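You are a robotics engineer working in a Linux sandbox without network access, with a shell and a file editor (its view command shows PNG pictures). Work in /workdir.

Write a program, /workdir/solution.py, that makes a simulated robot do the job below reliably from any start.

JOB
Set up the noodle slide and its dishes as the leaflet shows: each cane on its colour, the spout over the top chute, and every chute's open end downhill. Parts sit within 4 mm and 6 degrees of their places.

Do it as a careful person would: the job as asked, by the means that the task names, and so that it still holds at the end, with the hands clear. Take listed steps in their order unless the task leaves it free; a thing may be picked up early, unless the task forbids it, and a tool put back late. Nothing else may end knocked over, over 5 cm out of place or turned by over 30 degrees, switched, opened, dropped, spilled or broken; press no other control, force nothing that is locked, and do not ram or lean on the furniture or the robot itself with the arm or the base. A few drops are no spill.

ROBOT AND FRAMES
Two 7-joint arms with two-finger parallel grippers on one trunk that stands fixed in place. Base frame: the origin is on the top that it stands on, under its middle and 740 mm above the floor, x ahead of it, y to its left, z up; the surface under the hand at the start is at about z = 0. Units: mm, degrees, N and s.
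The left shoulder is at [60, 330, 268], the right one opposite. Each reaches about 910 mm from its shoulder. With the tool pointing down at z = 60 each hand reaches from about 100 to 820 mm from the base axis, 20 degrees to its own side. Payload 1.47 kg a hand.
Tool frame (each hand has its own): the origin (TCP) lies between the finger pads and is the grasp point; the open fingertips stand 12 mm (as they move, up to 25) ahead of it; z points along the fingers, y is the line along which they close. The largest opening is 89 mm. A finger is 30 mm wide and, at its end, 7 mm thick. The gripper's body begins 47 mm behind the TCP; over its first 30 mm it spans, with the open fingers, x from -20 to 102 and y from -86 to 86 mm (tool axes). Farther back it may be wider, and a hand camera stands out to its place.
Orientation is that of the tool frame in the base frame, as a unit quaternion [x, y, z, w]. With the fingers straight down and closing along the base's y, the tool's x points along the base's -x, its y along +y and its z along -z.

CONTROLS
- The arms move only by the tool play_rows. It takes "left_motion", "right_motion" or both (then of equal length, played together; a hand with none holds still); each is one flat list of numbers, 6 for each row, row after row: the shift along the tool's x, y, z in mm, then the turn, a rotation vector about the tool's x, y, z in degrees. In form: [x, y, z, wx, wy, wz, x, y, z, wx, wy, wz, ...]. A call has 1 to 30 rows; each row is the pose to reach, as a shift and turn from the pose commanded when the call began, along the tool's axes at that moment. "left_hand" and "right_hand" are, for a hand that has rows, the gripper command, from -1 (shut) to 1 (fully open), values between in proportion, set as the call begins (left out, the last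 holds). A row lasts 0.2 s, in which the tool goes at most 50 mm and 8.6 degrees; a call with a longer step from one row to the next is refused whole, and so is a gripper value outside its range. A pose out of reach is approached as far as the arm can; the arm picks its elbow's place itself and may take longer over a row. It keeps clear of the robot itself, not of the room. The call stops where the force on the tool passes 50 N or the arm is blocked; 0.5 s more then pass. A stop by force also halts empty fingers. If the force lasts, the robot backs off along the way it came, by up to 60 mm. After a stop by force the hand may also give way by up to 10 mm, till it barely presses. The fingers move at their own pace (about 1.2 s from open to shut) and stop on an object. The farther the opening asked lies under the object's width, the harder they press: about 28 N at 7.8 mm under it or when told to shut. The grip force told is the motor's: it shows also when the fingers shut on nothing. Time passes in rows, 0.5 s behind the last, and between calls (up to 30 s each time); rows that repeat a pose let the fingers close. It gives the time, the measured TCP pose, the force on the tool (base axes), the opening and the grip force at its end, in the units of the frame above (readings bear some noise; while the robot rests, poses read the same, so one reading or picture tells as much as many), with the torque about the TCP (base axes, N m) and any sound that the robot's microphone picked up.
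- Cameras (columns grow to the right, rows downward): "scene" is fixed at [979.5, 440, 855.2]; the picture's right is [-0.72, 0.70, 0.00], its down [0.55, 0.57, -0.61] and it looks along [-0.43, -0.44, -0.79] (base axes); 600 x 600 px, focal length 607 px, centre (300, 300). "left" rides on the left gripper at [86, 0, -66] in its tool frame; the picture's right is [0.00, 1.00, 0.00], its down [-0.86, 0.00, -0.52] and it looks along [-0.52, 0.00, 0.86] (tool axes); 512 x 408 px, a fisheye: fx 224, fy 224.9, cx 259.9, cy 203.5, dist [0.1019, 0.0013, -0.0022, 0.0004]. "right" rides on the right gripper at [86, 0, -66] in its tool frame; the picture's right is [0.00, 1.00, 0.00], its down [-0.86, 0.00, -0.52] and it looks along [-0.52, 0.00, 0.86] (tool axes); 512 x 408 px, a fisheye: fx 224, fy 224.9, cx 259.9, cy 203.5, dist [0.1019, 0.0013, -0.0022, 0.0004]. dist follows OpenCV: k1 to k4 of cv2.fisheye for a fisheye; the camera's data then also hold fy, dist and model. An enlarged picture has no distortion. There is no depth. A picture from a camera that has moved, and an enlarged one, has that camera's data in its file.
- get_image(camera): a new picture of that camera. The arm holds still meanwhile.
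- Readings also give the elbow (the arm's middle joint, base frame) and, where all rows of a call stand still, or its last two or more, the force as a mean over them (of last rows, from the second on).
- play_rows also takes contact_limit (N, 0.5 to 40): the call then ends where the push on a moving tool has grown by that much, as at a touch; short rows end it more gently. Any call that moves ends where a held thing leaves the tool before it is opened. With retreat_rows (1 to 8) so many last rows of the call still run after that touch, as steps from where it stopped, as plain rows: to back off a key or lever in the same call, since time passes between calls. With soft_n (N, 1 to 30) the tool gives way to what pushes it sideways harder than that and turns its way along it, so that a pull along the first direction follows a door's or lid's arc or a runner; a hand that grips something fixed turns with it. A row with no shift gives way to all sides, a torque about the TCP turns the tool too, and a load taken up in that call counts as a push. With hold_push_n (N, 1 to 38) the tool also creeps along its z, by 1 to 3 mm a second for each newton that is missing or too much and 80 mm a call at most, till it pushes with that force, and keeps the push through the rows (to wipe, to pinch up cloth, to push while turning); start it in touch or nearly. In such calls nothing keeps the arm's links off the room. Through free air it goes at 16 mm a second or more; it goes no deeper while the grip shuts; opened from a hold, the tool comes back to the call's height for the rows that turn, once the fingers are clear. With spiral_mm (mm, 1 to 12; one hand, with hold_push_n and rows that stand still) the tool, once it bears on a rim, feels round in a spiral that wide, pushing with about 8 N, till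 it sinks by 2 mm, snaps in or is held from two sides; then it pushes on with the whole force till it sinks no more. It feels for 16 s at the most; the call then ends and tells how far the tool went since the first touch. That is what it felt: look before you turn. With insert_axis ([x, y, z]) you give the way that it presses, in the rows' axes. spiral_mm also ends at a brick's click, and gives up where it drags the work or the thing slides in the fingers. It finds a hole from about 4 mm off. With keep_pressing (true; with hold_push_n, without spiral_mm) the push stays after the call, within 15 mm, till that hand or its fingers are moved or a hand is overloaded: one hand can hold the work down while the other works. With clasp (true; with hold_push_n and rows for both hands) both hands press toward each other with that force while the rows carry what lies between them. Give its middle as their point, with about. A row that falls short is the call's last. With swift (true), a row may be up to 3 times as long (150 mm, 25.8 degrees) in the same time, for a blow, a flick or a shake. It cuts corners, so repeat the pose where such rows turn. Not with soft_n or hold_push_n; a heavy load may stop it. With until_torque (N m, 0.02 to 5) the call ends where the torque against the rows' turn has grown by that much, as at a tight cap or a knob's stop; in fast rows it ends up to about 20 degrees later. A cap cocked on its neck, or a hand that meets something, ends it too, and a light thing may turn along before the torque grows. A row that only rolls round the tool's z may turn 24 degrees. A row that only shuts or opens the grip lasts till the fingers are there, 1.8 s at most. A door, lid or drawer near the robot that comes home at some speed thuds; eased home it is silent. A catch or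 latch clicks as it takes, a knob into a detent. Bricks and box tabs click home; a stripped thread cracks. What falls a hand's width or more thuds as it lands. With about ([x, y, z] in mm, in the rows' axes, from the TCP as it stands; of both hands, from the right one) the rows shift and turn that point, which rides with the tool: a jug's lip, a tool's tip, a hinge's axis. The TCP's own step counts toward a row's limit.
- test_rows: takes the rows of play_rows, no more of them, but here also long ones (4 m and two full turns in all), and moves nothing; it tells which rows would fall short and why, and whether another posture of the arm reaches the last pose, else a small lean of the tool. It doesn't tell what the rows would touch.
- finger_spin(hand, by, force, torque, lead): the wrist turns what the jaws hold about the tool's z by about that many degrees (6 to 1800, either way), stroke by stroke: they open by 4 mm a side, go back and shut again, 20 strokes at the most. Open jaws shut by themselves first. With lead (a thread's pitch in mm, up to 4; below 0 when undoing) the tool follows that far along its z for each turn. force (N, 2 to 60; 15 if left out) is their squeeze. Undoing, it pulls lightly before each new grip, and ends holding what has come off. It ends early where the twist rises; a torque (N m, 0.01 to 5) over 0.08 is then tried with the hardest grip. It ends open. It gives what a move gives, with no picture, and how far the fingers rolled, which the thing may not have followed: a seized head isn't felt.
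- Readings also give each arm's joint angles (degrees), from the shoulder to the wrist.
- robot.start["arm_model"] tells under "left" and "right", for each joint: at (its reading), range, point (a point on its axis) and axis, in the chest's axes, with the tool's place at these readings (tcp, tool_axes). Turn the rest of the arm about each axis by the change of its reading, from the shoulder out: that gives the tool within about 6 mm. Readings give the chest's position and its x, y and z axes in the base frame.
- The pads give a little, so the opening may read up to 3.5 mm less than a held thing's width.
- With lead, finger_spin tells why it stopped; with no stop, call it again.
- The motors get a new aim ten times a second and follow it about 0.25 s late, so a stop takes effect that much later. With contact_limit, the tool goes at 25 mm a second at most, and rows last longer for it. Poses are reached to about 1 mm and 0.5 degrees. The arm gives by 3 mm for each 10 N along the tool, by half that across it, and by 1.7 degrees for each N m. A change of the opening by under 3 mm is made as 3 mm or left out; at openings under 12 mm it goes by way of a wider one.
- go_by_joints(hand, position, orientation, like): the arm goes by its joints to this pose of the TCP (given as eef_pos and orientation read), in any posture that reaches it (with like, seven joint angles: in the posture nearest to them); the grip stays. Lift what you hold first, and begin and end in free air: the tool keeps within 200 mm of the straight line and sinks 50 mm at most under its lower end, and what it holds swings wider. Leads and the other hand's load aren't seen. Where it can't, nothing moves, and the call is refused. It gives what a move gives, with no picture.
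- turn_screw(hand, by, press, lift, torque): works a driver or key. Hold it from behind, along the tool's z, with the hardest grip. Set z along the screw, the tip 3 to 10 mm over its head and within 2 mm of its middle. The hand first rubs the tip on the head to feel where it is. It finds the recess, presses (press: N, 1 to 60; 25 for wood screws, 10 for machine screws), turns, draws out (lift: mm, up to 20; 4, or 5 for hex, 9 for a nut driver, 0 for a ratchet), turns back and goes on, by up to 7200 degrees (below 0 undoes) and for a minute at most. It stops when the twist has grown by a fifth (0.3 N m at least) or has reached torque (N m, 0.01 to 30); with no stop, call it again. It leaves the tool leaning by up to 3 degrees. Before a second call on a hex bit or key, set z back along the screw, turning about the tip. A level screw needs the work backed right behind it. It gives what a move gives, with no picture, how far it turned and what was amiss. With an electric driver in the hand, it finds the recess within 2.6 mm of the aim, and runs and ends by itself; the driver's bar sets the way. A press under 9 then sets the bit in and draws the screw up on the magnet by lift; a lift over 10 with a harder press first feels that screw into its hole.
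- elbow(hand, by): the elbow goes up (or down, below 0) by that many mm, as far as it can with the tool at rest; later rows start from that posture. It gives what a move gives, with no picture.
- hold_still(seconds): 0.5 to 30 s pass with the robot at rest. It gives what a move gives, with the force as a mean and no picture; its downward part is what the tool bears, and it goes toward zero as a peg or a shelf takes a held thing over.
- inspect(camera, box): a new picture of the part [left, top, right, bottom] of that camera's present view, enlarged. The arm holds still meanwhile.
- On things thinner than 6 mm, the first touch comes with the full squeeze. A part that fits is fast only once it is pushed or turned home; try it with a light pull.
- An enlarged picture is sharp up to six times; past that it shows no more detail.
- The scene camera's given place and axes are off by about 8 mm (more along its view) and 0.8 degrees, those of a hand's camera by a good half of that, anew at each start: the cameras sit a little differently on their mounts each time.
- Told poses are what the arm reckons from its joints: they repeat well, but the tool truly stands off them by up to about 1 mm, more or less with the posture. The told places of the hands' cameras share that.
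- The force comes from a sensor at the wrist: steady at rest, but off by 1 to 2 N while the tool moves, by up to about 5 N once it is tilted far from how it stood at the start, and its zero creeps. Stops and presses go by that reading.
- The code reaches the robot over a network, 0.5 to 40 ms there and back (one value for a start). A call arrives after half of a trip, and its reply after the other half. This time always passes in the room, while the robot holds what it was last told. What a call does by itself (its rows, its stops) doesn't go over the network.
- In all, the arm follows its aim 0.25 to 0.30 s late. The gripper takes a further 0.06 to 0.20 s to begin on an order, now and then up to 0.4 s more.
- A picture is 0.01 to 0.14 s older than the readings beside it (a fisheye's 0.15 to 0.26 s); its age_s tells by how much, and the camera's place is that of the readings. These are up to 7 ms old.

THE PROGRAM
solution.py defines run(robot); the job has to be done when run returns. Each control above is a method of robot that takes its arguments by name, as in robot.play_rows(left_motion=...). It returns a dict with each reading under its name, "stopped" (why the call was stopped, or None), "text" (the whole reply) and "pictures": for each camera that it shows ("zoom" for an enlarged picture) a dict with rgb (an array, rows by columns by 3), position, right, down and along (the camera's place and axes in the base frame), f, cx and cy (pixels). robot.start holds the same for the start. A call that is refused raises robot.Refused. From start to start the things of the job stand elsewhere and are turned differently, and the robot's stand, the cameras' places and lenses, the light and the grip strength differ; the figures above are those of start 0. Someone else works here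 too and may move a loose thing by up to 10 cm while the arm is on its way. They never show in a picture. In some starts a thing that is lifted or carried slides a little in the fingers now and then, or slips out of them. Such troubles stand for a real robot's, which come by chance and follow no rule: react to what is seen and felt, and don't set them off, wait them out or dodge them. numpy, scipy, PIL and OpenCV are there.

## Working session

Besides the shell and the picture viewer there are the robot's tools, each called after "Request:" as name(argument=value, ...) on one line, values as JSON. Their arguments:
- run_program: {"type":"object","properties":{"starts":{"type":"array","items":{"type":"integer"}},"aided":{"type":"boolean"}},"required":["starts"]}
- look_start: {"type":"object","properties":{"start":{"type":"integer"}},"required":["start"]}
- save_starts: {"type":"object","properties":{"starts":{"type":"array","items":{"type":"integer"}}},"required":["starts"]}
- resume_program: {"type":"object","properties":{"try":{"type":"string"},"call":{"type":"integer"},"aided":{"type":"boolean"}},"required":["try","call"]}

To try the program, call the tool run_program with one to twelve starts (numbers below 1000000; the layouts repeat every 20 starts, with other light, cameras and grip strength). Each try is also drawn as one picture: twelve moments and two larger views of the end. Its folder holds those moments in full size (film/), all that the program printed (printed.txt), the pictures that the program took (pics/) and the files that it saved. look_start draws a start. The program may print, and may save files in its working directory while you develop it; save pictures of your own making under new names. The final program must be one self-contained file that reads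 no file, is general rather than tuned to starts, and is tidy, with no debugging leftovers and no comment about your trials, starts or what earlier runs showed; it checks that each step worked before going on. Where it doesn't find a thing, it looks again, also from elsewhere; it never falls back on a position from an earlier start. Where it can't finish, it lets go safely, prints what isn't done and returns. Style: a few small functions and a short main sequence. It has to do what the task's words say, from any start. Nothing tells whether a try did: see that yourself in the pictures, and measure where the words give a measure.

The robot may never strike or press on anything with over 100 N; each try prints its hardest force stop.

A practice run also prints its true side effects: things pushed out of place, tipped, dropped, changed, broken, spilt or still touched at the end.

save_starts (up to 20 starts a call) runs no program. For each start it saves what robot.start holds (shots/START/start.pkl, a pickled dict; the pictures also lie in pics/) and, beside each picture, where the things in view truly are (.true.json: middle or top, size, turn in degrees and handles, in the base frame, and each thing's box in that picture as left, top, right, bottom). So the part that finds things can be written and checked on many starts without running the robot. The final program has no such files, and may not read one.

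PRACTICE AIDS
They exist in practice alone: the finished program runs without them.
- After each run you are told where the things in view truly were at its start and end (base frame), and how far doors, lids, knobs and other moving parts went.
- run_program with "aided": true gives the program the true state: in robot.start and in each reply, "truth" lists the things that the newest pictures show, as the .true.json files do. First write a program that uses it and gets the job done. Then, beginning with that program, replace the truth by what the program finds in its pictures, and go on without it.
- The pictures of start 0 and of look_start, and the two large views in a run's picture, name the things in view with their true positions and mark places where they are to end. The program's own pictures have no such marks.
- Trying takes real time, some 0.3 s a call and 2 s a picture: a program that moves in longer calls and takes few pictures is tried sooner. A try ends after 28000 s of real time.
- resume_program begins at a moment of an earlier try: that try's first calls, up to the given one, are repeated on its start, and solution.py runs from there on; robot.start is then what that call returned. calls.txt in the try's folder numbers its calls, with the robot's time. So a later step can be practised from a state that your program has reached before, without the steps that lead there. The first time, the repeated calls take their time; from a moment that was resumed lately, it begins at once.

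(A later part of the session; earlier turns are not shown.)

View /workdir/runs/021_start53/film.png

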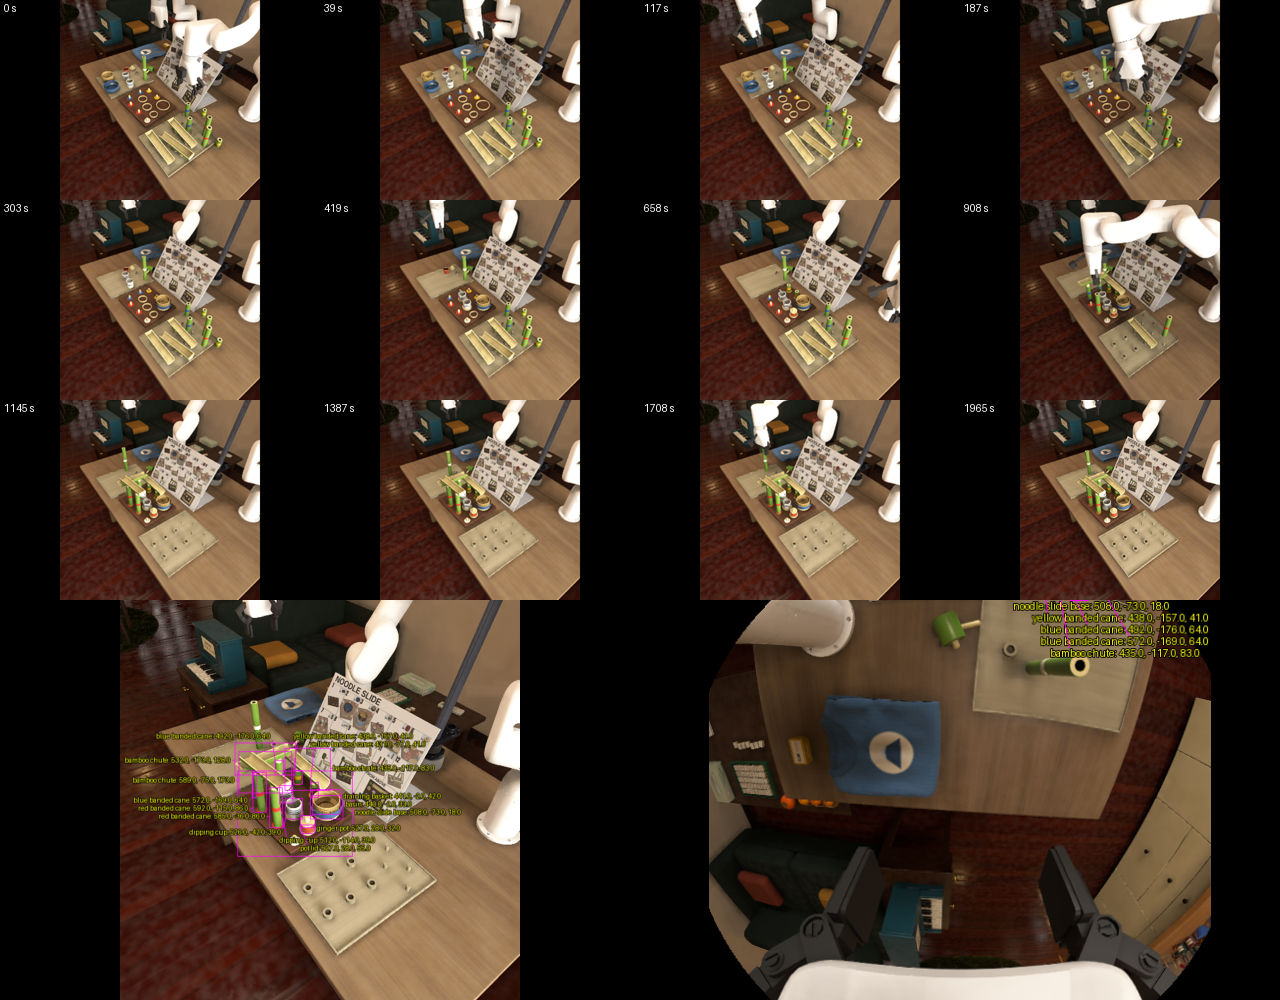

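View /workdir/runs/021_start65/film.png

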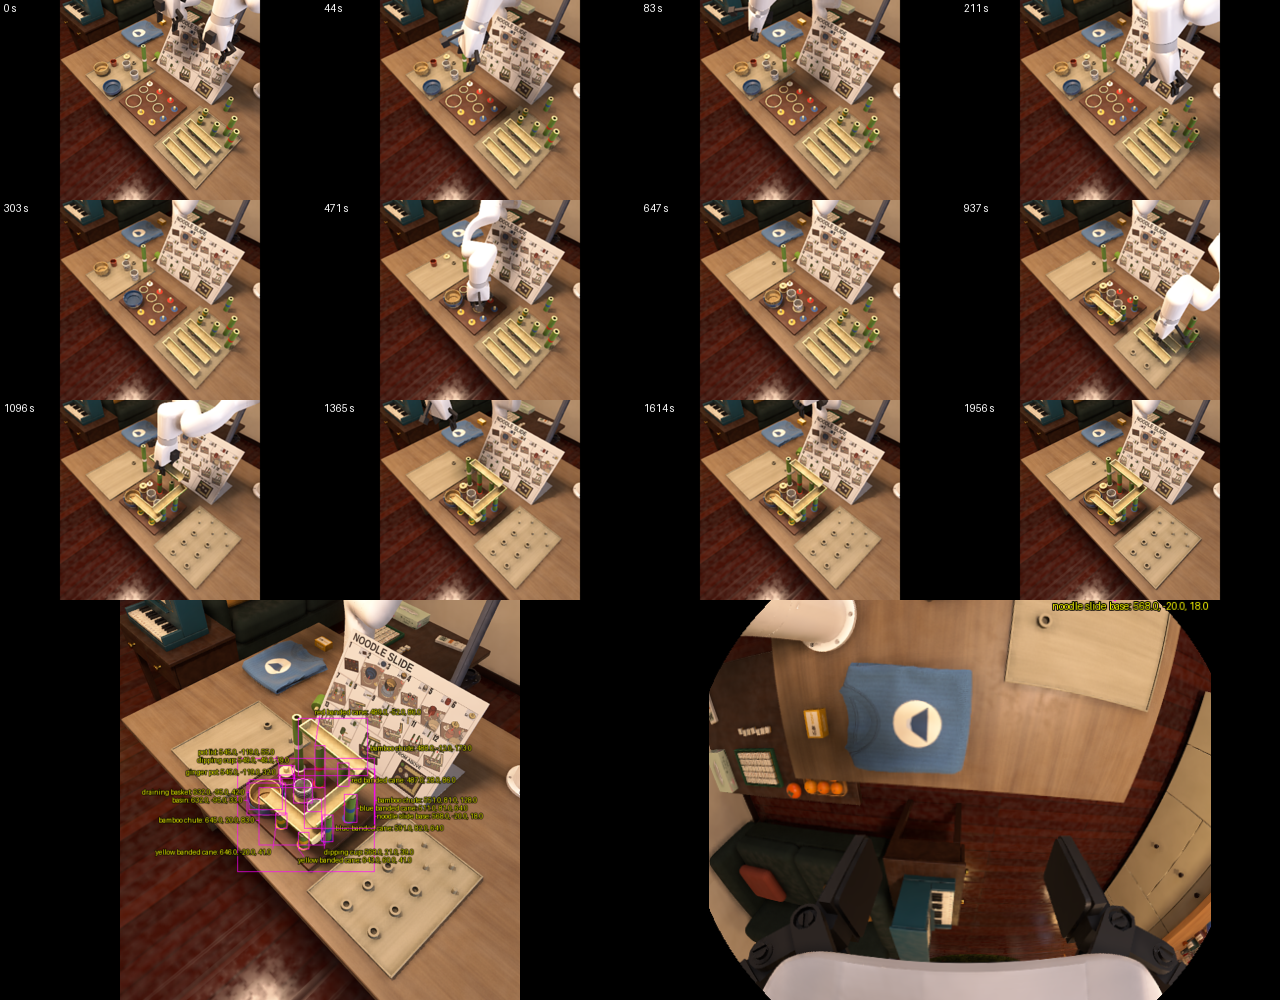

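```bash
cd /workdir && ./lq 021_start65 628 822 | cut -c1-200; ./lq 021_start65 671 700 1 | cut -c1-200 | grep -v "= \|>>"; ./lq 021_start65 755 785 1 | cut -c1-200 | grep -v "= \|>>"; ls runs/*/log.pkl; cat tmp/t4.py
```

```text
>> advance s282 call 634 <spout 
 PLAN right <spout [302.1 -293.5 21.3 4.6 57.1 -5] > w 42/52 seatc 0 src [303.3 -279.4 40.5 3.5 42.9 85.4] roll 62 dst [431.8 -395.5 45.8 45.1 9.5 -17.8] roll 120
 = pin_down s285-286 <spout [300.6 -292.4 21.5 5.3 57 -6] > v208,v209 3 -> 0.88
 = pin_down s287-288 <spout [301.1 -293.5 19.5 4.6 57.1 -5] > v210 3 -> 0.90
 = align s289-290 <spout [415.8 -388.4 76.1 57.3 -0.8 -89.6] > v211,v212 3 -> 0.72
 = sink True
 = align s293-294 <spout [421.1 -388.3 29.9 57 5 -86] > v213,v214 -> 0.76
>> recheck s295 call 655 <spout [419.4 -390.1 38.3 57.3 0.4 -88.2] >
 = pin_down s297-298 <spout [420.5 -387.9 26.3 57.1 4.1 -86] > v215,v216,v217,v218,v219 -> 0.69
 + <spout [420.5 -387.9 26.3 57.1 4.1 -86] > loose
 = base s300 v220 moved [-0.04, 0.03, 0.03] 0.83 0.49 0.88 0.85 0.85 0.52 0.88 0.73 0.67 0.87 0.78 0.74 0.80 0.83 0.76 0.82 0.82
>> advance s301 call 678 <spout 
 PLAN right <spout [420.5 -387.9 26.3 57.1 4.1 -86] > w 42/64 seatc 0 src [479.3 -383.7 38.8 -37 -2.6 4.1] roll 170 dst [503.7 -132.7 242.8 -42.5 10.9 165.7] roll 49
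 = pin_down s304-305 <spout [420.5 -388 26.2 57.2 4 -86.1] > v222,v223 3 -> 0.79
 = pin_down s306-307 <spout [419 -388.4 25.8 57.1 4.6 -85.6] > v224 3 -> 0.70
!! advance it slipped out of the fingers
 = base s308 v225 moved [0.0, -0.02, 0.02] 0.83 0.48 0.87 0.86 0.84 0.52 0.89 0.73 0.68 0.87 0.78 0.74 0.80 0.83 0.76 0.79 0.81
>> search s309 call 707 v226,v227,v228,v229 [394 -273.1 0] 150
 = pin_down s311-312 <spout [369.7 -263.2 20 8.1 56.7 -8.1] > v230,v231,v232,v233,v234 -> 0.70
 + <spout [369.7 -263.2 20 8.1 56.7 -8.1] > loose
>> advance s314 call 722 <spout 
 PLAN right <spout [369.7 -263.2 20 8.1 56.7 -8.1] > w 42/52 seatc 0 src [370.6 -257.3 37.9 7.1 49.3 81.8] roll 64 dst [423.9 -395 43.9 50.6 7.4 -25.5] roll 88
 = pin_down s317-318 <spout [369.1 -262.6 20.3 8.5 56.7 -8.5] > v235,v236 3 -> 0.85
 = pin_down s319-320 <spout [369.5 -262.6 18.6 7.8 56.8 -7.7] > v237 3 -> 0.89
 = align s321-322 <spout [415.3 -388.6 76.3 57.3 -0.2 -87.3] > v238,v239 3 -> 0.70
 = sink True
 = align s325-326 <spout [420.3 -389.5 28.7 57.3 1.8 -88.4] > v240,v241 -> 0.79
>> recheck s327 call 743 <spout [418.7 -390.3 36.9 57.3 -0.4 -86.7] >
 = pin_down s329-330 <spout [419.8 -389.9 26.1 57.3 1.4 -88.6] > v242,v243,v244,v245,v246 -> 0.69
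 + <spout [419.8 -389.9 26.1 57.3 1.4 -88.6] > loose
 = base s332 v247 moved [0.01, 0.03, -0.08] 0.85 0.49 0.86 0.85 0.84 0.52 0.88 0.72 0.67 0.88 0.78 0.73 0.82 0.82 0.75 0.82 0.82
>> advance s333 call 765 <spout 
 PLAN right <spout [419.8 -389.9 26.1 57.3 1.4 -88.6] > w 42/64 seatc 4 src [477.2 -388.5 42.3 -14.8 -0.4 1.4] roll 172 dst [485.6 -144.7 241.4 18.9 52 70.1] roll 100
 = pin_down s336-337 <spout [419.3 -390.5 26 57.3 1.6 -88.4] > v249,v250 3 -> 0.72
 = pin_down s338-339 <spout [418.9 -390.6 25.3 57.3 1.6 -88.3] > v251 3 -> 0.70
!! advance it slipped out of the fingers
 = base s340 v252 moved [0.01, -0.03, 0.03] 0.84 0.48 0.85 0.85 0.84 0.52 0.88 0.73 0.68 0.88 0.78 0.73 0.81 0.83 0.74 0.82 0.82
>> search s341 call 793 v253,v254,v255,v256 [389.5 -294.6 0] 150
 = pin_down s343-344 <spout [302.6 -269.6 20.6 -52.4 -23 113.3] > v257,v258,v259,v260,v261 -> 0.71
 + <spout [302.6 -269.6 20.6 -52.4 -23 113.3] > loose
>> advance s346 call 810 <spout 
>> recheck s348 call 810 <spout [302.6 -269.6 20.6 -52.4 -23 113.3] >
 = pin_down s350-351 <spout [303.5 -269.7 19.4 -52.4 -23.2 113.6] > v262,v263,v264,v265,v266 -> 0.60
 + <spout [303.5 -269.7 19.4 -52.4 -23.2 113.6] > loose
!! plan_move no hand can take it
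!! advance no hand can take it
 = base s353 v267 moved [-0.03, 0.03, 0.03] 0.84 0.48 0.85 0.85 0.84 0.53 0.88 0.72 0.68 0.88 0.78 0.74 0.81 0.84 0.75 0.82 0.82
>> advance s354 call 830 <spout 
>> recheck s356 call 830 <spout [303.5 -269.7 19.4 -52.4 -23.2 113.6] >
 PLAN right <spout [420.5 -387.9 26.3 57.1 4.1 -86] > w 42/64 seatc 0 src [479.3 -383.7 38.8 -37 -2.6 4.1] roll 170 dst [503.7 -132.7 242.8 -42.5 10.9 165.7] roll 49
 679 1289.00 r 1 right_hand [329.4 -519.6 360.3 -0.3 -0 94.8] F [0.1 0.4 0.4] w 64.0 
 683 1296.50 r 7 [509.7 -380.8 75.2 -37.1 -2.7 4.1] F [-0.2 0.5 -0.5] w 64.0 
 686 1299.40 r 2 [510.8 -384.7 75.6 -37.1 -0.4 6.1] F [-0.1 0.5 -0.5] w 64.0 
 687 1303.00 r 11 cl [479.5 -384 38.2 -37.1 -0.5 6.2] F [-0.2 0.3 -0.4] w 64.0 
 689 1305.90 r 1 right_hand [479.7 -383.9 38.7 -37 -0.7 5.9] F [-0.2 0.2 -0.5] w 40.7 
 690 1307.70 r 6 [480.1 -383.7 62.7 -36.9 -0.7 5.9] F [-0.3 0.2 -0.6] w 40.7 
 691 1314.20 r 30 [394 -273.1 221.2 -39.5 3.8 72.1] F [-0.3 0.4 -0.2] w 16.0 stopped in row 17 (right hand): the held thing left the tool; the commanded pose is now the measured one heard=th
!! advance it slipped out of the fingers
 692 1315.00 r 1 [393.1 -273.2 261.4 -39.4 3.9 71.9] F [-0.2 0.4 -0.4] w 0.0 
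 699 1323.60 r 1 right_hand [300.9 -301.9 346.6 0.9 13.8 148.6] F [-0.2 0.8 0.5] w 88.8 
 PLAN right <spout [419.8 -389.9 26.1 57.3 1.4 -88.6] > w 42/64 seatc 4 src [477.2 -388.5 42.3 -14.8 -0.4 1.4] roll 172 dst [485.6 -144.7 241.4 18.9 52 70.1] roll 100
 766 1496.50 r 1 right_hand [330.1 -519.7 360.2 -0 0.2 94.9] F [0.1 0.7 0.3] w 64.5 
 769 1502.60 r 7 [489.6 -387.9 89 -14.9 -0.2 1.6] F [0 0.4 0.1] w 64.5 
 772 1506.00 r 2 [489.1 -391.9 89 -14.6 2.6 2.3] F [-0.1 0.4 0.2] w 64.5 
 773 1508.80 r 11 cl [476.4 -390.5 42.5 -14.6 2.5 2.4] F [0 0.5 -0.1] w 64.5 
 775 1511.80 r 1 right_hand [476.1 -390 42.8 -14.8 2.3 2.2] F [0 0.6 0.3] w 41.2 
 776 1513.60 r 6 [475.6 -390 67 -14.8 2.3 2.2] F [0 0.5 0] w 41.2 
 777 1518.20 r 25 [389.5 -294.6 208.1 -1.6 27.9 30.2] F [-0.5 0.7 0.6] w 20.8 stopped in row 12 (right hand): the held thing left the tool; the commanded pose is now the measured one heard=t
!! advance it slipped out of the fingers
 778 1520.00 r 2 [389.4 -294.5 268.3 -1.8 28 30.1] F [-0.2 0.8 0.5] w 0.0 
 785 1529.20 r 1 right_hand [294.4 -327.9 345 2.1 15.6 143.9] F [-0.2 0.7 0.5] w 88.8 
runs/004_start1/log.pkl
runs/005_start1/log.pkl
runs/006_start1/log.pkl
runs/007_start1/log.pkl
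runs/007_start10/log.pkl
runs/007_start13/log.pkl
runs/007_start9/log.pkl
runs/008_start0/log.pkl
from off import *
class R: start=pickle.load(open('shots/0/start.pkl','rb'))
def mk(s):
    T=Table(Rig(R));tr=truth(s);T.set_base(tr[0].pose);T.fixed={'leaflet':Thing('leaflet',pose((320,-40,4))),'dish tray':Thing('dish tray',pose((555,-315,0))),'cane tray':Thing('cane tray',pose((555,275,0)))};T.loose=tr[1:]+[Thing('white cane',pose((440,-230,6))),Thing('spout',pose((300,-320,21))@spin(200+50*s)@pitch(90)@spin(71))]
    return T
```

```bash
cd /workdir && ./lq 021_start58 568 665 1 | cut -c1-170 | head -70; echo; ./lq 021_start65 227 300 1 | cut -c1-170 | head -48; echo; grep -B6 "did not get through" runs/021_start50/log.txt | cut -c1-260
```

```text
>> advance s250 call 583 <spout 
 PLAN right <spout [232.3 -379.7 20 55.1 -15.5 -105.6] > w 42/64 seatc 0 src [282.4 -393.8 41 -35 9.9 -15.7] roll 180 dst [503.2 -188.5 236.2 -43.3 7.3 170.4] roll 36
 584 1114.40 r 1 right_hand [330 -519.7 360.2 -0 0.2 94.6] F [-0.7 -0.4 0.3] w 64.0 
 588 1121.30 r 7 [311.4 -401.1 77.8 -35.1 9.9 -15.8] F [-1.3 -1.1 -0.8] w 64.0 
 = pin_down s253-254 <spout [231.5 -381.1 20.7 55.5 -14.2 -104.2] > v197,v198 3 -> 0.71
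 591 1124.70 r 2 [311.3 -403 78.1 -35.1 9.9 -13.7] F [-1.3 -1 -0.9] w 64.0 
 592 1127.50 r 11 cl [281.5 -394.8 41.5 -35.1 9.9 -13.7] F [-1.3 -1.1 -1] w 64.0 
 = pin_down s255-256 <spout [230.5 -381.7 20.5 55.6 -13.8 -103.8] > v199 3 -> 0.57
 594 1130.40 r 1 right_hand [281.6 -394.8 41.7 -35.1 9.8 -13.7] F [-1.3 -1.1 -0.9] w 41.1 
 595 1132.10 r 6 [281.3 -394.7 65.8 -35.1 9.9 -13.7] F [-1.3 -0.9 -0.8] w 41.1 
 596 1142.40 r 30 [444.2 -192.8 258.6 -42.1 7.8 132.4] F [-1 -1 -1.4] w 41.1 
 597 1143.90 r 5 [502.4 -188 272.4 -43.4 7.2 170.8] F [-1.2 -1.6 -1.4] w 41.1 
 598 1145.70 r 6 cl [502.5 -188.1 260.7 -43.4 7.2 170.7] F [-1.4 -1.1 -1.1] w 41.1 
 = align s257-258 <spout [479.2 -181.8 206.9 1.7 -1.2 96.1] > v200,v201 3 -> 0.75
 601 1152.80 r 2 [505.1 -188.8 254.4 -42.5 4.6 171.8] F [-1.2 -1.3 -1.3] w 41.1 
 602 1154.80 r 17 cl [505 -188.7 248.8 -42.5 4.6 171.8] F [-1.1 -1.6 -0.4] w 40.7 stopped in row 7 touch
 603 1156.00 r 3 [504.3 -189.6 254.7 -42.7 5.2 171.8] F [-1 -1.5 -1.2] w 40.7 
 = sink False
 604 1156.90 r 2 [506.9 -189.3 254.5 -42.5 4.6 171.8] F [-1.3 -1.5 -0.9] w 40.7 
 605 1159.00 r 17 cl [506.9 -189.1 249.1 -42.5 4.6 171.8] F [-1.1 -1.5 -0.5] w 40.7 stopped in row 8 touch
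 606 1160.20 r 3 [506.1 -190.3 254.5 -42.7 5.3 171.6] F [-1.1 -1.4 -1.1] w 40.7 
 = sink False
 607 1161.20 r 2 [504.8 -188.5 254.4 -42.7 5.3 171.6] F [-0.9 -1.3 -1.4] w 40.7 
 608 1163.20 r 17 cl [504.7 -188.4 248.8 -42.7 5.3 171.6] F [-1.4 -1.2 -0.4] w 40.7 stopped in row 7 touch
 609 1164.30 r 3 [503.8 -188.4 254.4 -42.5 4.6 171.6] F [-1.1 -1.2 -1] w 40.7 
 = sink False
 610 1165.30 r 2 [504.2 -190.4 254.3 -42.5 4.6 171.8] F [-1.5 -1.5 -0.8] w 40.7 
 611 1167.40 r 17 cl [503.9 -190.6 249 -42.5 4.6 171.8] F [-1.1 -1.4 -0.2] w 40.7 stopped in row 8 touch
 612 1168.60 r 3 [504.8 -191 254.6 -42.4 5.1 172.5] F [-1 -1.4 -1.2] w 40.7 
 = sink False
 613 1169.50 r 2 [505.7 -188 254.4 -42.5 4.6 171.8] F [-1.2 -1.6 -1.1] w 40.7 
 614 1171.60 r 17 cl [505.8 -187.6 248.9 -42.5 4.6 171.8] F [-1 -1.3 -0.8] w 40.7 stopped in row 8 touch
 615 1172.80 r 3 [505.7 -188.7 254.4 -42.7 5.2 171.5] F [-1.2 -1.3 -1.3] w 40.7 
 = sink False
 616 1173.80 r 2 [503.9 -189.9 254.3 -42.7 5.2 171.5] F [-1.1 -1.2 -1.1] w 40.7 
 617 1175.80 r 17 cl [503.6 -189.8 248.6 -42.7 5.2 171.5] F [-1.1 -1.3 -0.7] w 40.7 stopped in row 8 touch
 618 1177.00 r 3 [503 -189.3 254.6 -42.3 4.7 172.1] F [-1.2 -1.5 -1.1] w 40.7 
 = sink False
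 619 1178.00 r 2 [505.4 -190.5 254.6 -42.3 4.9 172] F [-1.3 -1.5 -1.2] w 40.7 
 620 1180.00 r 17 cl [505.5 -190.4 249.2 -42.3 4.9 172] F [-1.5 -1.4 -0.7] w 40.7 stopped in row 8 touch
 621 1181.20 r 3 [505.8 -191 254.4 -42.6 4.6 171.6] F [-1.2 -1.5 -1.2] w 40.7 
 = sink False
 622 1182.20 r 2 [505.3 -189.9 262.4 -42.7 4.9 172.1] F [-0.9 -1.6 -1.3] w 40.7 
 = align s273-274 <spout [482.8 -184.9 207.6 0.5 -0.8 99.4] > v202,v203 3 -> 0.73
 625 1190.40 r 2 [504.9 -190.2 254.6 -42.3 5.1 169.9] F [-1.2 -1.6 -0.8] w 40.7 
 626 1192.40 r 16 cl [505.5 -190.2 248.9 -42.3 5.1 169.9] F [-1.2 -1.5 -0.4] w 40.7 stopped in row 8 touch
 627 1193.60 r 3 [504.2 -189.2 254.8 -42.3 5.1 169.9] F [-1.2 -1.4 -1.1] w 40.7 
 = sink False
 628 1194.60 r 2 [507.7 -189.8 254.9 -42.3 5.1 169.9] F [-1.1 -1.9 -0.8] w 40.7 
 629 1196.70 r 17 cl [507.8 -189.7 249 -42.3 5.1 169.9] F [-1.3 -1.3 -0.4] w 40.7 stopped in row 8 touch
 630 1197.90 r 3 [508.1 -190 255.4 -42.4 5.5 170.3] F [-1 -1.5 -1.2] w 40.7 
 = sink False
 631 1198.90 r 2 [502.7 -186.9 255.1 -42.2 5 169.8] F [-1.2 -1.6 -0.9] w 40.7 
 632 1201.00 r 17 cl [503.7 -186.6 248.8 -42.2 5.2 170] F [-1 -1.3 -0.1] w 40.7 stopped in row 8 touch
 633 1202.30 r 3 [502.8 -187.4 255.1 -42.3 5.1 169.9] F [-0.9 -1 -0.8] w 40.7 
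 = sink False
 634 1203.30 r 2 [503.4 -192.5 255.5 -42.2 5.2 170] F [-1 -1.1 -1] w 40.7 
 635 1205.40 r 17 cl [503.3 -192.5 249.1 -42.2 5.1 169.9] F [-0.9 -1.2 -0.4] w 40.7 stopped in row 8 touch
 636 1206.60 r 3 [503.3 -192.8 254.9 -42.5 5.1 170.8] F [-1 -1.5 -1.3] w 40.7 
 = sink False
 637 1207.50 r 2 [506.1 -186.8 254.9 -42.2 5.1 169.9] F [-1.1 -1.5 -1.1] w 40.7 
 638 1209.60 r 17 cl [506.9 -186.7 249.1 -42.2 5.1 169.9] F [-1.1 -1.7 -0.5] w 40.7 stopped in row 8 touch
 639 1210.80 r 3 [505.6 -187.6 255.3 -42.2 5.1 169.9] F [-1.1 -1.3 -0.9] w 40.7 
 = sink False
 640 1211.70 r 2 [502.1 -189.9 255.1 -42.3 5.3 170.3] F [-1.1 -1 -0.8] w 40.7 
 641 1213.90 r 17 cl [502 -189.8 248.8 -42.4 5.4 170.4] F [-1 -1.4 -0.2] w 40.7 stopped in row 8 touch
 642 1215.00 r 3 [502.1 -190.1 254.9 -42.2 5.1 170.1] F [-0.9 -1.3 -1] w 40.7 
 = sink False
 643 1216.00 r 2 [506.1 -192.2 254.8 -42.2 5.1 170.1] F [-1.2 -1.4 -1.2] w 40.7 
 644 1218.10 r 17 cl [506.4 -192.2 249 -42.2 5.1 170.1] F [-1 -1.3 -0.6] w 40.7 stopped in row 8 touch

>> advance s76 call 232 <cup 
 PLAN right <cup [600.2 -300.5 5.3 -0.4 1 174.5] > w 46/68 seatc 0 src [600 -299.8 45.6 0.4 -1 126.4] roll 57 dst [567.5 22.8 56.3 -0 0 52.9] roll 162
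 235 449.40 r 6 [598.9 -300.6 93.3 0.3 -1.3 126] F [0.5 0.3 0.2] w 68.0 
 = pin_down s79-80 <cup [599.9 -299.9 5.4 -0.2 0.7 173.2] > v78,v79 3 -> 0.83
 238 451.60 r 2 [599.5 -299.1 93.8 0.3 -0.5 126.6] F [0.3 0.3 0] w 68.0 
 239 454.30 r 11 cl [599.7 -299 46.4 0.3 -0.5 126.6] F [0.4 0.3 0.1] w 68.0 
 = pin_down s81-82 <cup [599.8 -300 6.1 -0.4 0.9 174.1] > v80 3 -> 0.80
 241 456.80 r 1 right_hand [599.6 -298.8 45.3 0.3 -0.5 126.6] F [0 0.3 0.4] w 44.7 
 242 458.60 r 6 [599.1 -299.2 69.7 0.3 -0.5 126.6] F [0.4 0.4 -0.5] w 44.7 
 243 464.60 r 20 [567.9 22.6 87.2 -0.1 -0.1 53] F [0.3 0.6 -0.5] w 44.7 
 244 466.40 r 6 cl [568 22.3 74.6 -0.1 -0.1 53] F [0.3 0.3 -0.5] w 44.7 
 = align s83-84 <cup [567.5 24.9 36.5 0.3 -0.7 98.9] > v81,v82 3 -> 0.76
 247 470.80 r 2 [567.6 20.5 64.9 0.4 -0.6 52.9] F [0.4 0.5 -0.5] w 44.7 
 248 472.70 r 13 cl [567.7 20.9 60.9 0.4 -0.6 52.9] F [0.5 0.6 0.3] w 44.7 stopped in row 7 touch
 249 473.70 r 2 [567.3 20.1 64.4 -0.1 -0.9 52.9] F [0.4 0.4 -0.4] w 44.7 
 = sink False
 250 474.60 r 2 [568.4 20.9 64.1 -0.1 -0.9 52.9] F [0.2 0.6 -0.5] w 44.7 
 251 476.50 r 13 cl [569 21.6 61.1 -0.1 -0.9 52.9] F [0 0.1 0.7] w 44.7 stopped in row 7 touch
 252 477.40 r 2 [568.2 19 64 0.3 -0.6 52.9] F [0.1 0.5 -0.5] w 44.7 
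 = sink False
 253 478.40 r 2 [567.3 21.4 64.1 0.3 -0.6 53.4] F [0.2 0.5 -0.3] w 44.7 
 254 480.30 r 13 cl [567.5 21.7 60.7 0.3 -0.6 53.4] F [0.2 0.5 0.5] w 44.7 stopped in row 7 touch
 255 481.20 r 2 [567.6 21.6 64.2 0.3 -0.6 52.9] F [0.2 0.4 -0.5] w 44.7 
 = sink False
 256 482.20 r 2 [567.3 19.9 63.8 -0 -1 53] F [0.3 0.4 -0.5] w 44.7 
 257 484.00 r 13 cl [568.1 20.5 60.8 0.3 -1 52.8] F [-0.3 0.2 0.7] w 44.7 stopped in row 7 touch
 258 485.00 r 2 [566.2 20.4 63.7 0.3 -1 52.8] F [0.1 0.5 -0.6] w 44.7 
 = sink False
 259 486.00 r 2 [567 21 64.2 0.3 -1 52.8] F [0.2 0.5 -0.4] w 44.7 
 260 487.90 r 13 cl [567.7 21.8 60.5 0.3 -1 53] F [-0.1 0.5 0.8] w 44.7 stopped in row 7 touch
 261 488.90 r 2 [567.3 20.3 64 0.2 -0.3 53] F [0.3 0.4 -0.6] w 44.7 
 = sink False
 262 489.80 r 2 [567.4 20.3 63.9 0.2 -0.3 53] F [0.2 0.3 -0.5] w 44.7 
 263 491.50 r 13 cl [567.6 20.7 60.8 0.2 -0.4 53] F [0.3 0.5 0.7] w 44.7 stopped in row 6 touch
 264 492.50 r 2 [566.4 20.1 63.8 0.3 -1 52.9] F [0.1 0.6 -0.5] w 44.7 
 = sink False
 265 493.40 r 2 [567.3 19.6 63.4 0.3 -1 53] F [0.3 0.4 -0.6] w 44.7 
 266 495.20 r 12 cl [567.9 20.1 60.8 0.3 -1.1 53] F [0.2 0.5 0.7] w 44.7 stopped in row 6 touch
 267 496.10 r 2 [567 19.9 64.1 0.2 -0.4 53] F [0.2 0.4 -0.6] w 44.7 
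 = sink False
 268 497.10 r 2 [567.5 20.2 72.3 -0.1 -0.7 53] F [0.2 0.4 -0.6] w 44.7 
 = align s99-100 <cup [566.2 21.6 33.6 1.4 1.7 96.5] > v83,v84 3 -> 0.75
 271 500.80 r 2 [567.3 20.4 64.2 1.6 1.1 53] F [0.1 0.5 -0.4] w 44.7 
 272 502.80 r 13 cl [567.7 20.9 60.8 1.6 1.2 53] F [0.5 1.6 0.4] w 44.7 stopped in row 7 touch
 273 503.70 r 2 [567 19.3 64.2 1.6 1.1 53] F [-0.1 0.7 -0.6] w 44.7 
 = sink False
 274 504.70 r 2 [568.6 19.9 64.4 1.2 0.6 53] F [0.2 0.7 -0.6] w 44.7 
 275 506.70 r 13 cl [569.6 20.9 61 1.5 0.8 52.9] F [-0.3 0.5 0.7] w 44.7 stopped in row 7 touch

  = calibrate s1-2  -> None cpu 10.0
    . 33 52.90 r go_by_joints hand position like orientation [ 482.7 -205.7  344.3    7.8   -5.5   33.8] F [-0.3  0.   0.1] w 88.8 el 565 [ 29 -12  -8 112 -10  74  -9] 
    . 34 54.90 r go_by_joints hand position like orientation [ 400.5 -374.7  352.5    3.4   -2.6   70.4] F [ 0.   0.1 -0.3] w 88.8 el 550 [ -5 -29   0 124  -2  80 -75] 
    . 35 56.60 r go_by_joints hand position like orientation [ 329.4 -520.9  359.9    0.2    0.3   94.8] F [0.  0.1 0.2] w 88.8 el 551 [ -31  -28   -3  121   -1   86 -128] 
    . 37 58.60 l go_by_joints hand position like orientation [356.3 442.6 344.5  -8.5 -14.4 -96.4] F [0.1 0.2 0.2] w 88.8 el 562 [ -17  -19   -8  115    6   97 -122] 
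    . 38 60.10 l go_by_joints hand position like orientation [402.3 315.2 309.7 -21.5 -33.6 -95.4] F [-0.1 -0.2  1. ] w 88.8 el 563 [ -36   -2   18  110   27  106 -121] stopped (left hand): the arm was blocked (upper arm on something outside); the commanded po
!! survey the left arm did not get through
```

```bash
cd /workdir; ls; wc -l src/*.py; cat build; ls dev tmp | head -100
```

```text
__pycache__
build
dev
lg
log.txt
lq
pics
py
runs
shots
solution.py
src
start0
tmp
  282 src/a_shapes.py
  177 src/b_parts.py
  318 src/c_vision.py
  169 src/d_robot.py
  197 src/e_plan.py
  287 src/f_table.py
  229 src/g_steps.py
 1659 total
#!/bin/bash
cd /workdir; cat src/*.py > solution.py; [ "$1" != final ] && cat dev/debug.py $@ >> solution.py; python3 -m py_compile solution.py; wc -l solution.py
dev:
col.py
debug.py
drop.py
e1.py
e2.py
e3.py
e4.py
e5.py
ed.py
fin.py
meas.py
mkresume.py
off.py
res.py
show.py
snap.py
st.py
xlib.py

tmp:
a1.png
a10.png
b.png
ba.py
ba2.py
cal.py
cal1.pkl
cal_1.pkl
cal_10.pkl
cal_13.pkl
cal_9.pkl
col.pkl
col.py
m.py
m0.png
m12.png
m18.png
m6.png
mont.py
o1
o1.txt
o2
o2.txt
reach.py
resume.py
src_011
src_014
src_020
t.py
t10.py
t11.py
t12.py
t13.py
t14.py
t15.py
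t16.py
t17.py
t18.py
t19.py
t2.py
t3.py
t4.py
t5.py
t6.py
t7.py
t8.py
t9.py
```

```bash
cd /workdir; cat src/e_plan.py
```

```text
# ---------------------------------------------------------------- planning

AMPLE = 22
BUDGET = 36
BACK_OFF = along_z(-48)
HOVER, LIFT = 12, 24
Grasp = namedtuple("Grasp", "pose width opening cost")
Plan = namedtuple("Plan", "arm thing at grasp source seat target")


class Seat(Thing):
    """A place for a part: how deep it sinks in there, whether any turn will do, and what speaks against it."""

    def __init__(self, kind, at, depth, any_turn=True, cost=0):
        super().__init__(kind, at)
        self.depth, self.any_turn, self.cost = depth, any_turn, cost

    def goal(self, at):
        return nearest_turn(self.pose, at) if self.any_turn else self.pose

    def bears(self, other):
        """Whether the part in the other seat rests on the part in this one."""
        return other.pose[2, 3] > self.pose[2, 3] + 1 and norm((other.pose - self.pose)[:2, 3]) < 45

    def holds(self, thing):
        turn = as_row(inv(self.goal(thing.pose)) @ thing.pose)[3:]
        return thing.kind == self.kind and norm(thing.middle - self.middle) < 3.2 and norm(turn) < 4.5


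def cloud_of(things):
    points = np.vstack([thing.points[::2] for thing in things])
    return np.float32(points[points[:, 2] > 3])


def clearance(shapes, tools, cloud):
    """The least room, up to AMPLE, between the cloud and the shapes that the tool carries through these poses."""
    room = AMPLE
    for shape in shapes:
        near = [cloud[:0]]
        for tool in tools:
            low = apply(tool, shape.middle)[2] - abs(tool[2, :3]) @ shape.half_size - AMPLE
            local = apply(np.float32(inv(tool)), cloud[cloud[:, 2] > low])
            near.append(local[(abs(local - shape.middle) < shape.half_size + AMPLE).all(1)])
        room = shape.distance(np.vstack(near)).min(initial=room)
    return room


def route(arm, start, end, shapes, cloud, lowest=0, detours=(0,), least=12):
    """The corners of the lowest way up, across and down that has ample room, or else the most; None below the least.

    Half way across it may lie to one side by any of the detours. Near its ends less room will do.
    """
    best, side = None, unit(np.cross(UP, (end - start)[:3, 3]))
    for height, detour in itertools.product(np.arange(max(lowest, min(start[2, 3], end[2, 3])), 480, 20), detours):
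        rise, fall = arm.raised(start, height), arm.raised(end, height)
        straight = [rise, *arm.way(rise, fall)]
        corners = [rise, pose(detour * side) @ straight[len(straight) // 2], fall] if detour else [rise, fall]
        way = np.array([rise, *arm.path(corners, 15)])
        if lowest or arm.strain(way[2:-3]).sum() < np.inf:
            room = min(2 * clearance(shapes, [*way[:3], *way[-3:]], cloud), clearance(shapes, way[3:-3], cloud))
            if room > least:
                best, least = [*corners, end], room
            if room == AMPLE:
                break
    return best


@lru_cache(None)
def grasps(kind):
    """Ways to take a part, as poses of the tool in the part's frame; the cost is low for a firm hold."""
    found = []
    for (width, end, length, cover), tilt in itertools.product(HOLDS[kind], (0, 10, 20, 30, 40, 50, 60, 75, 90)):
        bites = [(2, 8), (5, 6), (10, 6), (10, 10), (14, 14), (20, 6), (20, 18)]
        if tilt >= 30:
            corner_bite = (7 - 15.5 * np.cos(np.radians(tilt))) / np.sin(np.radians(tilt))
            bites += [(down, corner_bite) for down in (25, 45, length / 2)]
        for (down, bite), lean in itertools.product(bites, {tilt, -tilt}):
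            tip = along_z(-down) @ pitch(180 + lean) @ along_z(bite)
            x, _, z = apply(inv(tip), grid(0, 0, np.arange(-length, 0))).T
            contact = ((abs(x) < 15) & (z < 0)).sum()
            if contact >= min(length, cover) and z.min() > -55:
                for play, cost in ((11, 0), (5, 0.5)) if width < 70 else ((4.4, 0),):
                    cost += 60 / np.clip(contact, 8, 12 + length / 3) + tilt / 6 * (width < 10)
                    found.append(Grasp(end @ tip @ along_z(-finger_reach(width)), width, round(width + 2 * play), cost))
    return [grasp for grasp in found if fits_jaws(kind, grasp, grasp.pose)]


def fits_jaws(kind, grasp, tool):
    """Whether the hand, at this pose in a part's frame, is clear of the rest of the part."""
    points = apply(inv(tool), SHAPES[kind].surface[:, :3])
    beside = points[(abs(points[:, 1]) > grasp.width / 2 + 2.5) | (points[:, 2] < -40)]
    return clearance([hand_shape(grasp.width), hand_shape(grasp.opening), CAMERA_SHAPE], [np.eye(4)], beside) > 2


def effort(arm, tools):
    """What speaks against these poses of the tool, whatever stands about."""
    tilt = angle_between(tools[..., :3, 2], -UP)
    x, y, z = np.moveaxis(tools[..., :3, :] @ (0, 0, -WRIST_DEPTH, 1) - arm.shoulder, -1, 0)
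    across = np.degrees(np.arctan2(-arm.side * y, x))
    cost = arm.strain(tools) + (np.clip([tilt / 30, (across - 35) / 15, (-z - 70) / 40], 0, None) ** 2).sum(0)
    return np.where(tilt < 81, cost, np.inf)


def crowding(arm, tool, grasp, cloud):
    """A cost for the lack of room that the arm has at this pose and on its way there."""
    shapes = hand_shape(grasp.opening), CAMERA_SHAPE, hand_shape(grasp.width)
    room = lowest = min(Thing("hand", tool, shape).bottom for shape in shapes)
    if room > 2.5:
        near = cloud[norm(cloud - apply(tool, -150 * UP), axis=1) < 230]
        room = min(room, clearance(shapes, [tool], near))
    if room > 2.5:
        ways = [tool @ BACK_OFF, *(along_z(lift) @ tool @ BACK_OFF for lift in (50, 100)),
                *(along_z(lift) @ tool for lift in (30, 80))]
        limbs = norm(cloud[cloud[:, 2] > 50][::8, None] - arm.limbs(tool), axis=2).min() - 55
        room = min(room, limbs / 2, clearance(shapes[:2], ways, near))
    return (30 / min(room, 12) - 2.5 + max(20 - lowest, 0) / 8) if room > 2.5 else np.inf


def is_blind(arm, tool, at, cloud):
    """Whether something stands between the hand's camera and the foot of a part lifted from the pose at."""
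    eye = (tool @ arm.rig.cameras[arm.name].seat)[:3, 3]
    sight_line = np.linspace(eye, at[:3, 3], 40)[:-5] + (LIFT + HOVER) * UP
    return KDTree(sight_line).query(cloud[cloud[:, 2] > sight_line[:, 2].min()], distance_upper_bound=9)[0].min() < 9


class Stances:
    """An arm's poses at a thing, for each grasp and each turn about the thing's axis, and their costs so far."""

    def __init__(self, arm, thing, at, level, cloud):
        """Among the turns is one with the jaws level for a thing at the pose level."""
        self.arm, self.thing, self.at, self.cloud, self.checked = arm, thing, at, cloud, set()
        first = np.degrees(np.arctan2(level[2, 1], level[2, 0]))
        angles = (0, 180) if thing.kind == "chute" else first + np.arange(0, 360, 15)
        self.tools = at @ [spin(angle) for angle in angles] @ [[grasp.pose] for grasp in grasps(thing.kind)]
        self.costs = effort(arm, self.tools) + arm.strain(along_z(45) @ self.tools).clip(0, 6) / 2

    def shun(self, tools):
        for tool in tools:
            change = self.tools - tool
            self.costs += (norm(change[..., :3], axis=(2, 3)) < 0.6) * (2 + 3 * (norm(change[..., 3], axis=2) < 15))

    def check(self, index, turn):
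        """Adds the cost of crowding to a pose, once; tells whether the pose is possible."""
        if (index, turn) not in self.checked:
            self.checked.add((index, turn))
            kind, tool, grasp = self.thing.kind, self.tools[index, turn], grasps(self.thing.kind)[index]
            cost = crowding(self.arm, tool, grasp, self.cloud)
            fits = cost < np.inf and (kind not in KEYED or fits_jaws(kind, grasp, inv(self.at) @ tool))
            self.costs[index, turn] += cost + 3 * is_blind(self.arm, tool, self.at, self.cloud) if fits else np.inf
        return self.costs[index, turn] < np.inf


def handlings(arms, choices, seats, things, shunned):
    """Pairs of stances, at a part and at a seat."""
    for arm, thing in itertools.product(arms, choices):
        cloud = cloud_of(other for other in things if other is not thing)
        targets = [Stances(arm, seat, seat.pose, (seat if seat.any_turn else thing).pose, cloud) for seat in seats]
        for end in either_way_up(thing.shape.middle[2])[:1 + ("cane" in thing.kind)]:
            source = Stances(arm, thing, thing.pose @ end, thing.pose @ end, cloud)
            source.shun(shunned)
            yield from ((source, target) for target in targets)


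def easiest(source, target, index):
    """The least cost so far of a grasp, and its turns at the source and the target."""
    here, there = source.costs[index], target.costs[index]
    start, end = (here.argmin(), there.argmin()) if target.thing.any_turn else [(here + there).argmin()] * 2
    return here[start] + there[end] + target.thing.cost + grasps(source.thing.kind)[index].cost, start, end


def ranked_plans(pairs):
    """For each grasp that is possible at both stances of a pair, its plan; the easiest come first."""
    queue = sorted((easiest(*pair, index), number, index) for number, pair in enumerate(pairs)
                   for index in np.flatnonzero(pair[0].costs.min(1) + pair[1].costs.min(1) < BUDGET))
    while queue and queue[0][0][0] < BUDGET:
        (cost, start, end), number, index = heapq.heappop(queue)
        source, target = pairs[number]
        possible = source.check(index, start) and target.check(index, end)
        if possible and easiest(source, target, index) == (cost, start, end):
            yield Plan(source.arm, source.thing, source.at, grasps(source.thing.kind)[index],
                       source.tools[index, start], target.thing, target.tools[index, end])
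        else:
            heapq.heappush(queue, (easiest(source, target, index), number, index))


def has_route(plan, things):
    shapes = hand_shape(plan.grasp.width), CAMERA_SHAPE, plan.thing.shape.moved(inv(plan.source) @ plan.at)
    lifted, over_seat = along_z(LIFT) @ plan.source, along_z(plan.seat.depth + LIFT) @ plan.target
    return route(plan.arm, lifted, over_seat, shapes, cloud_of(thing for thing in things if thing is not plan.thing))


def choose_plan(arms, choices, seats, things, shunned):
    """The easiest way to bring one of the choices to one of the seats, or None. Shunned poses have failed before."""
    best = itertools.islice(ranked_plans(list(handlings(arms, choices, seats, things, shunned))), 25)
    return next((plan for plan in best if has_route(plan, things)), None)
```

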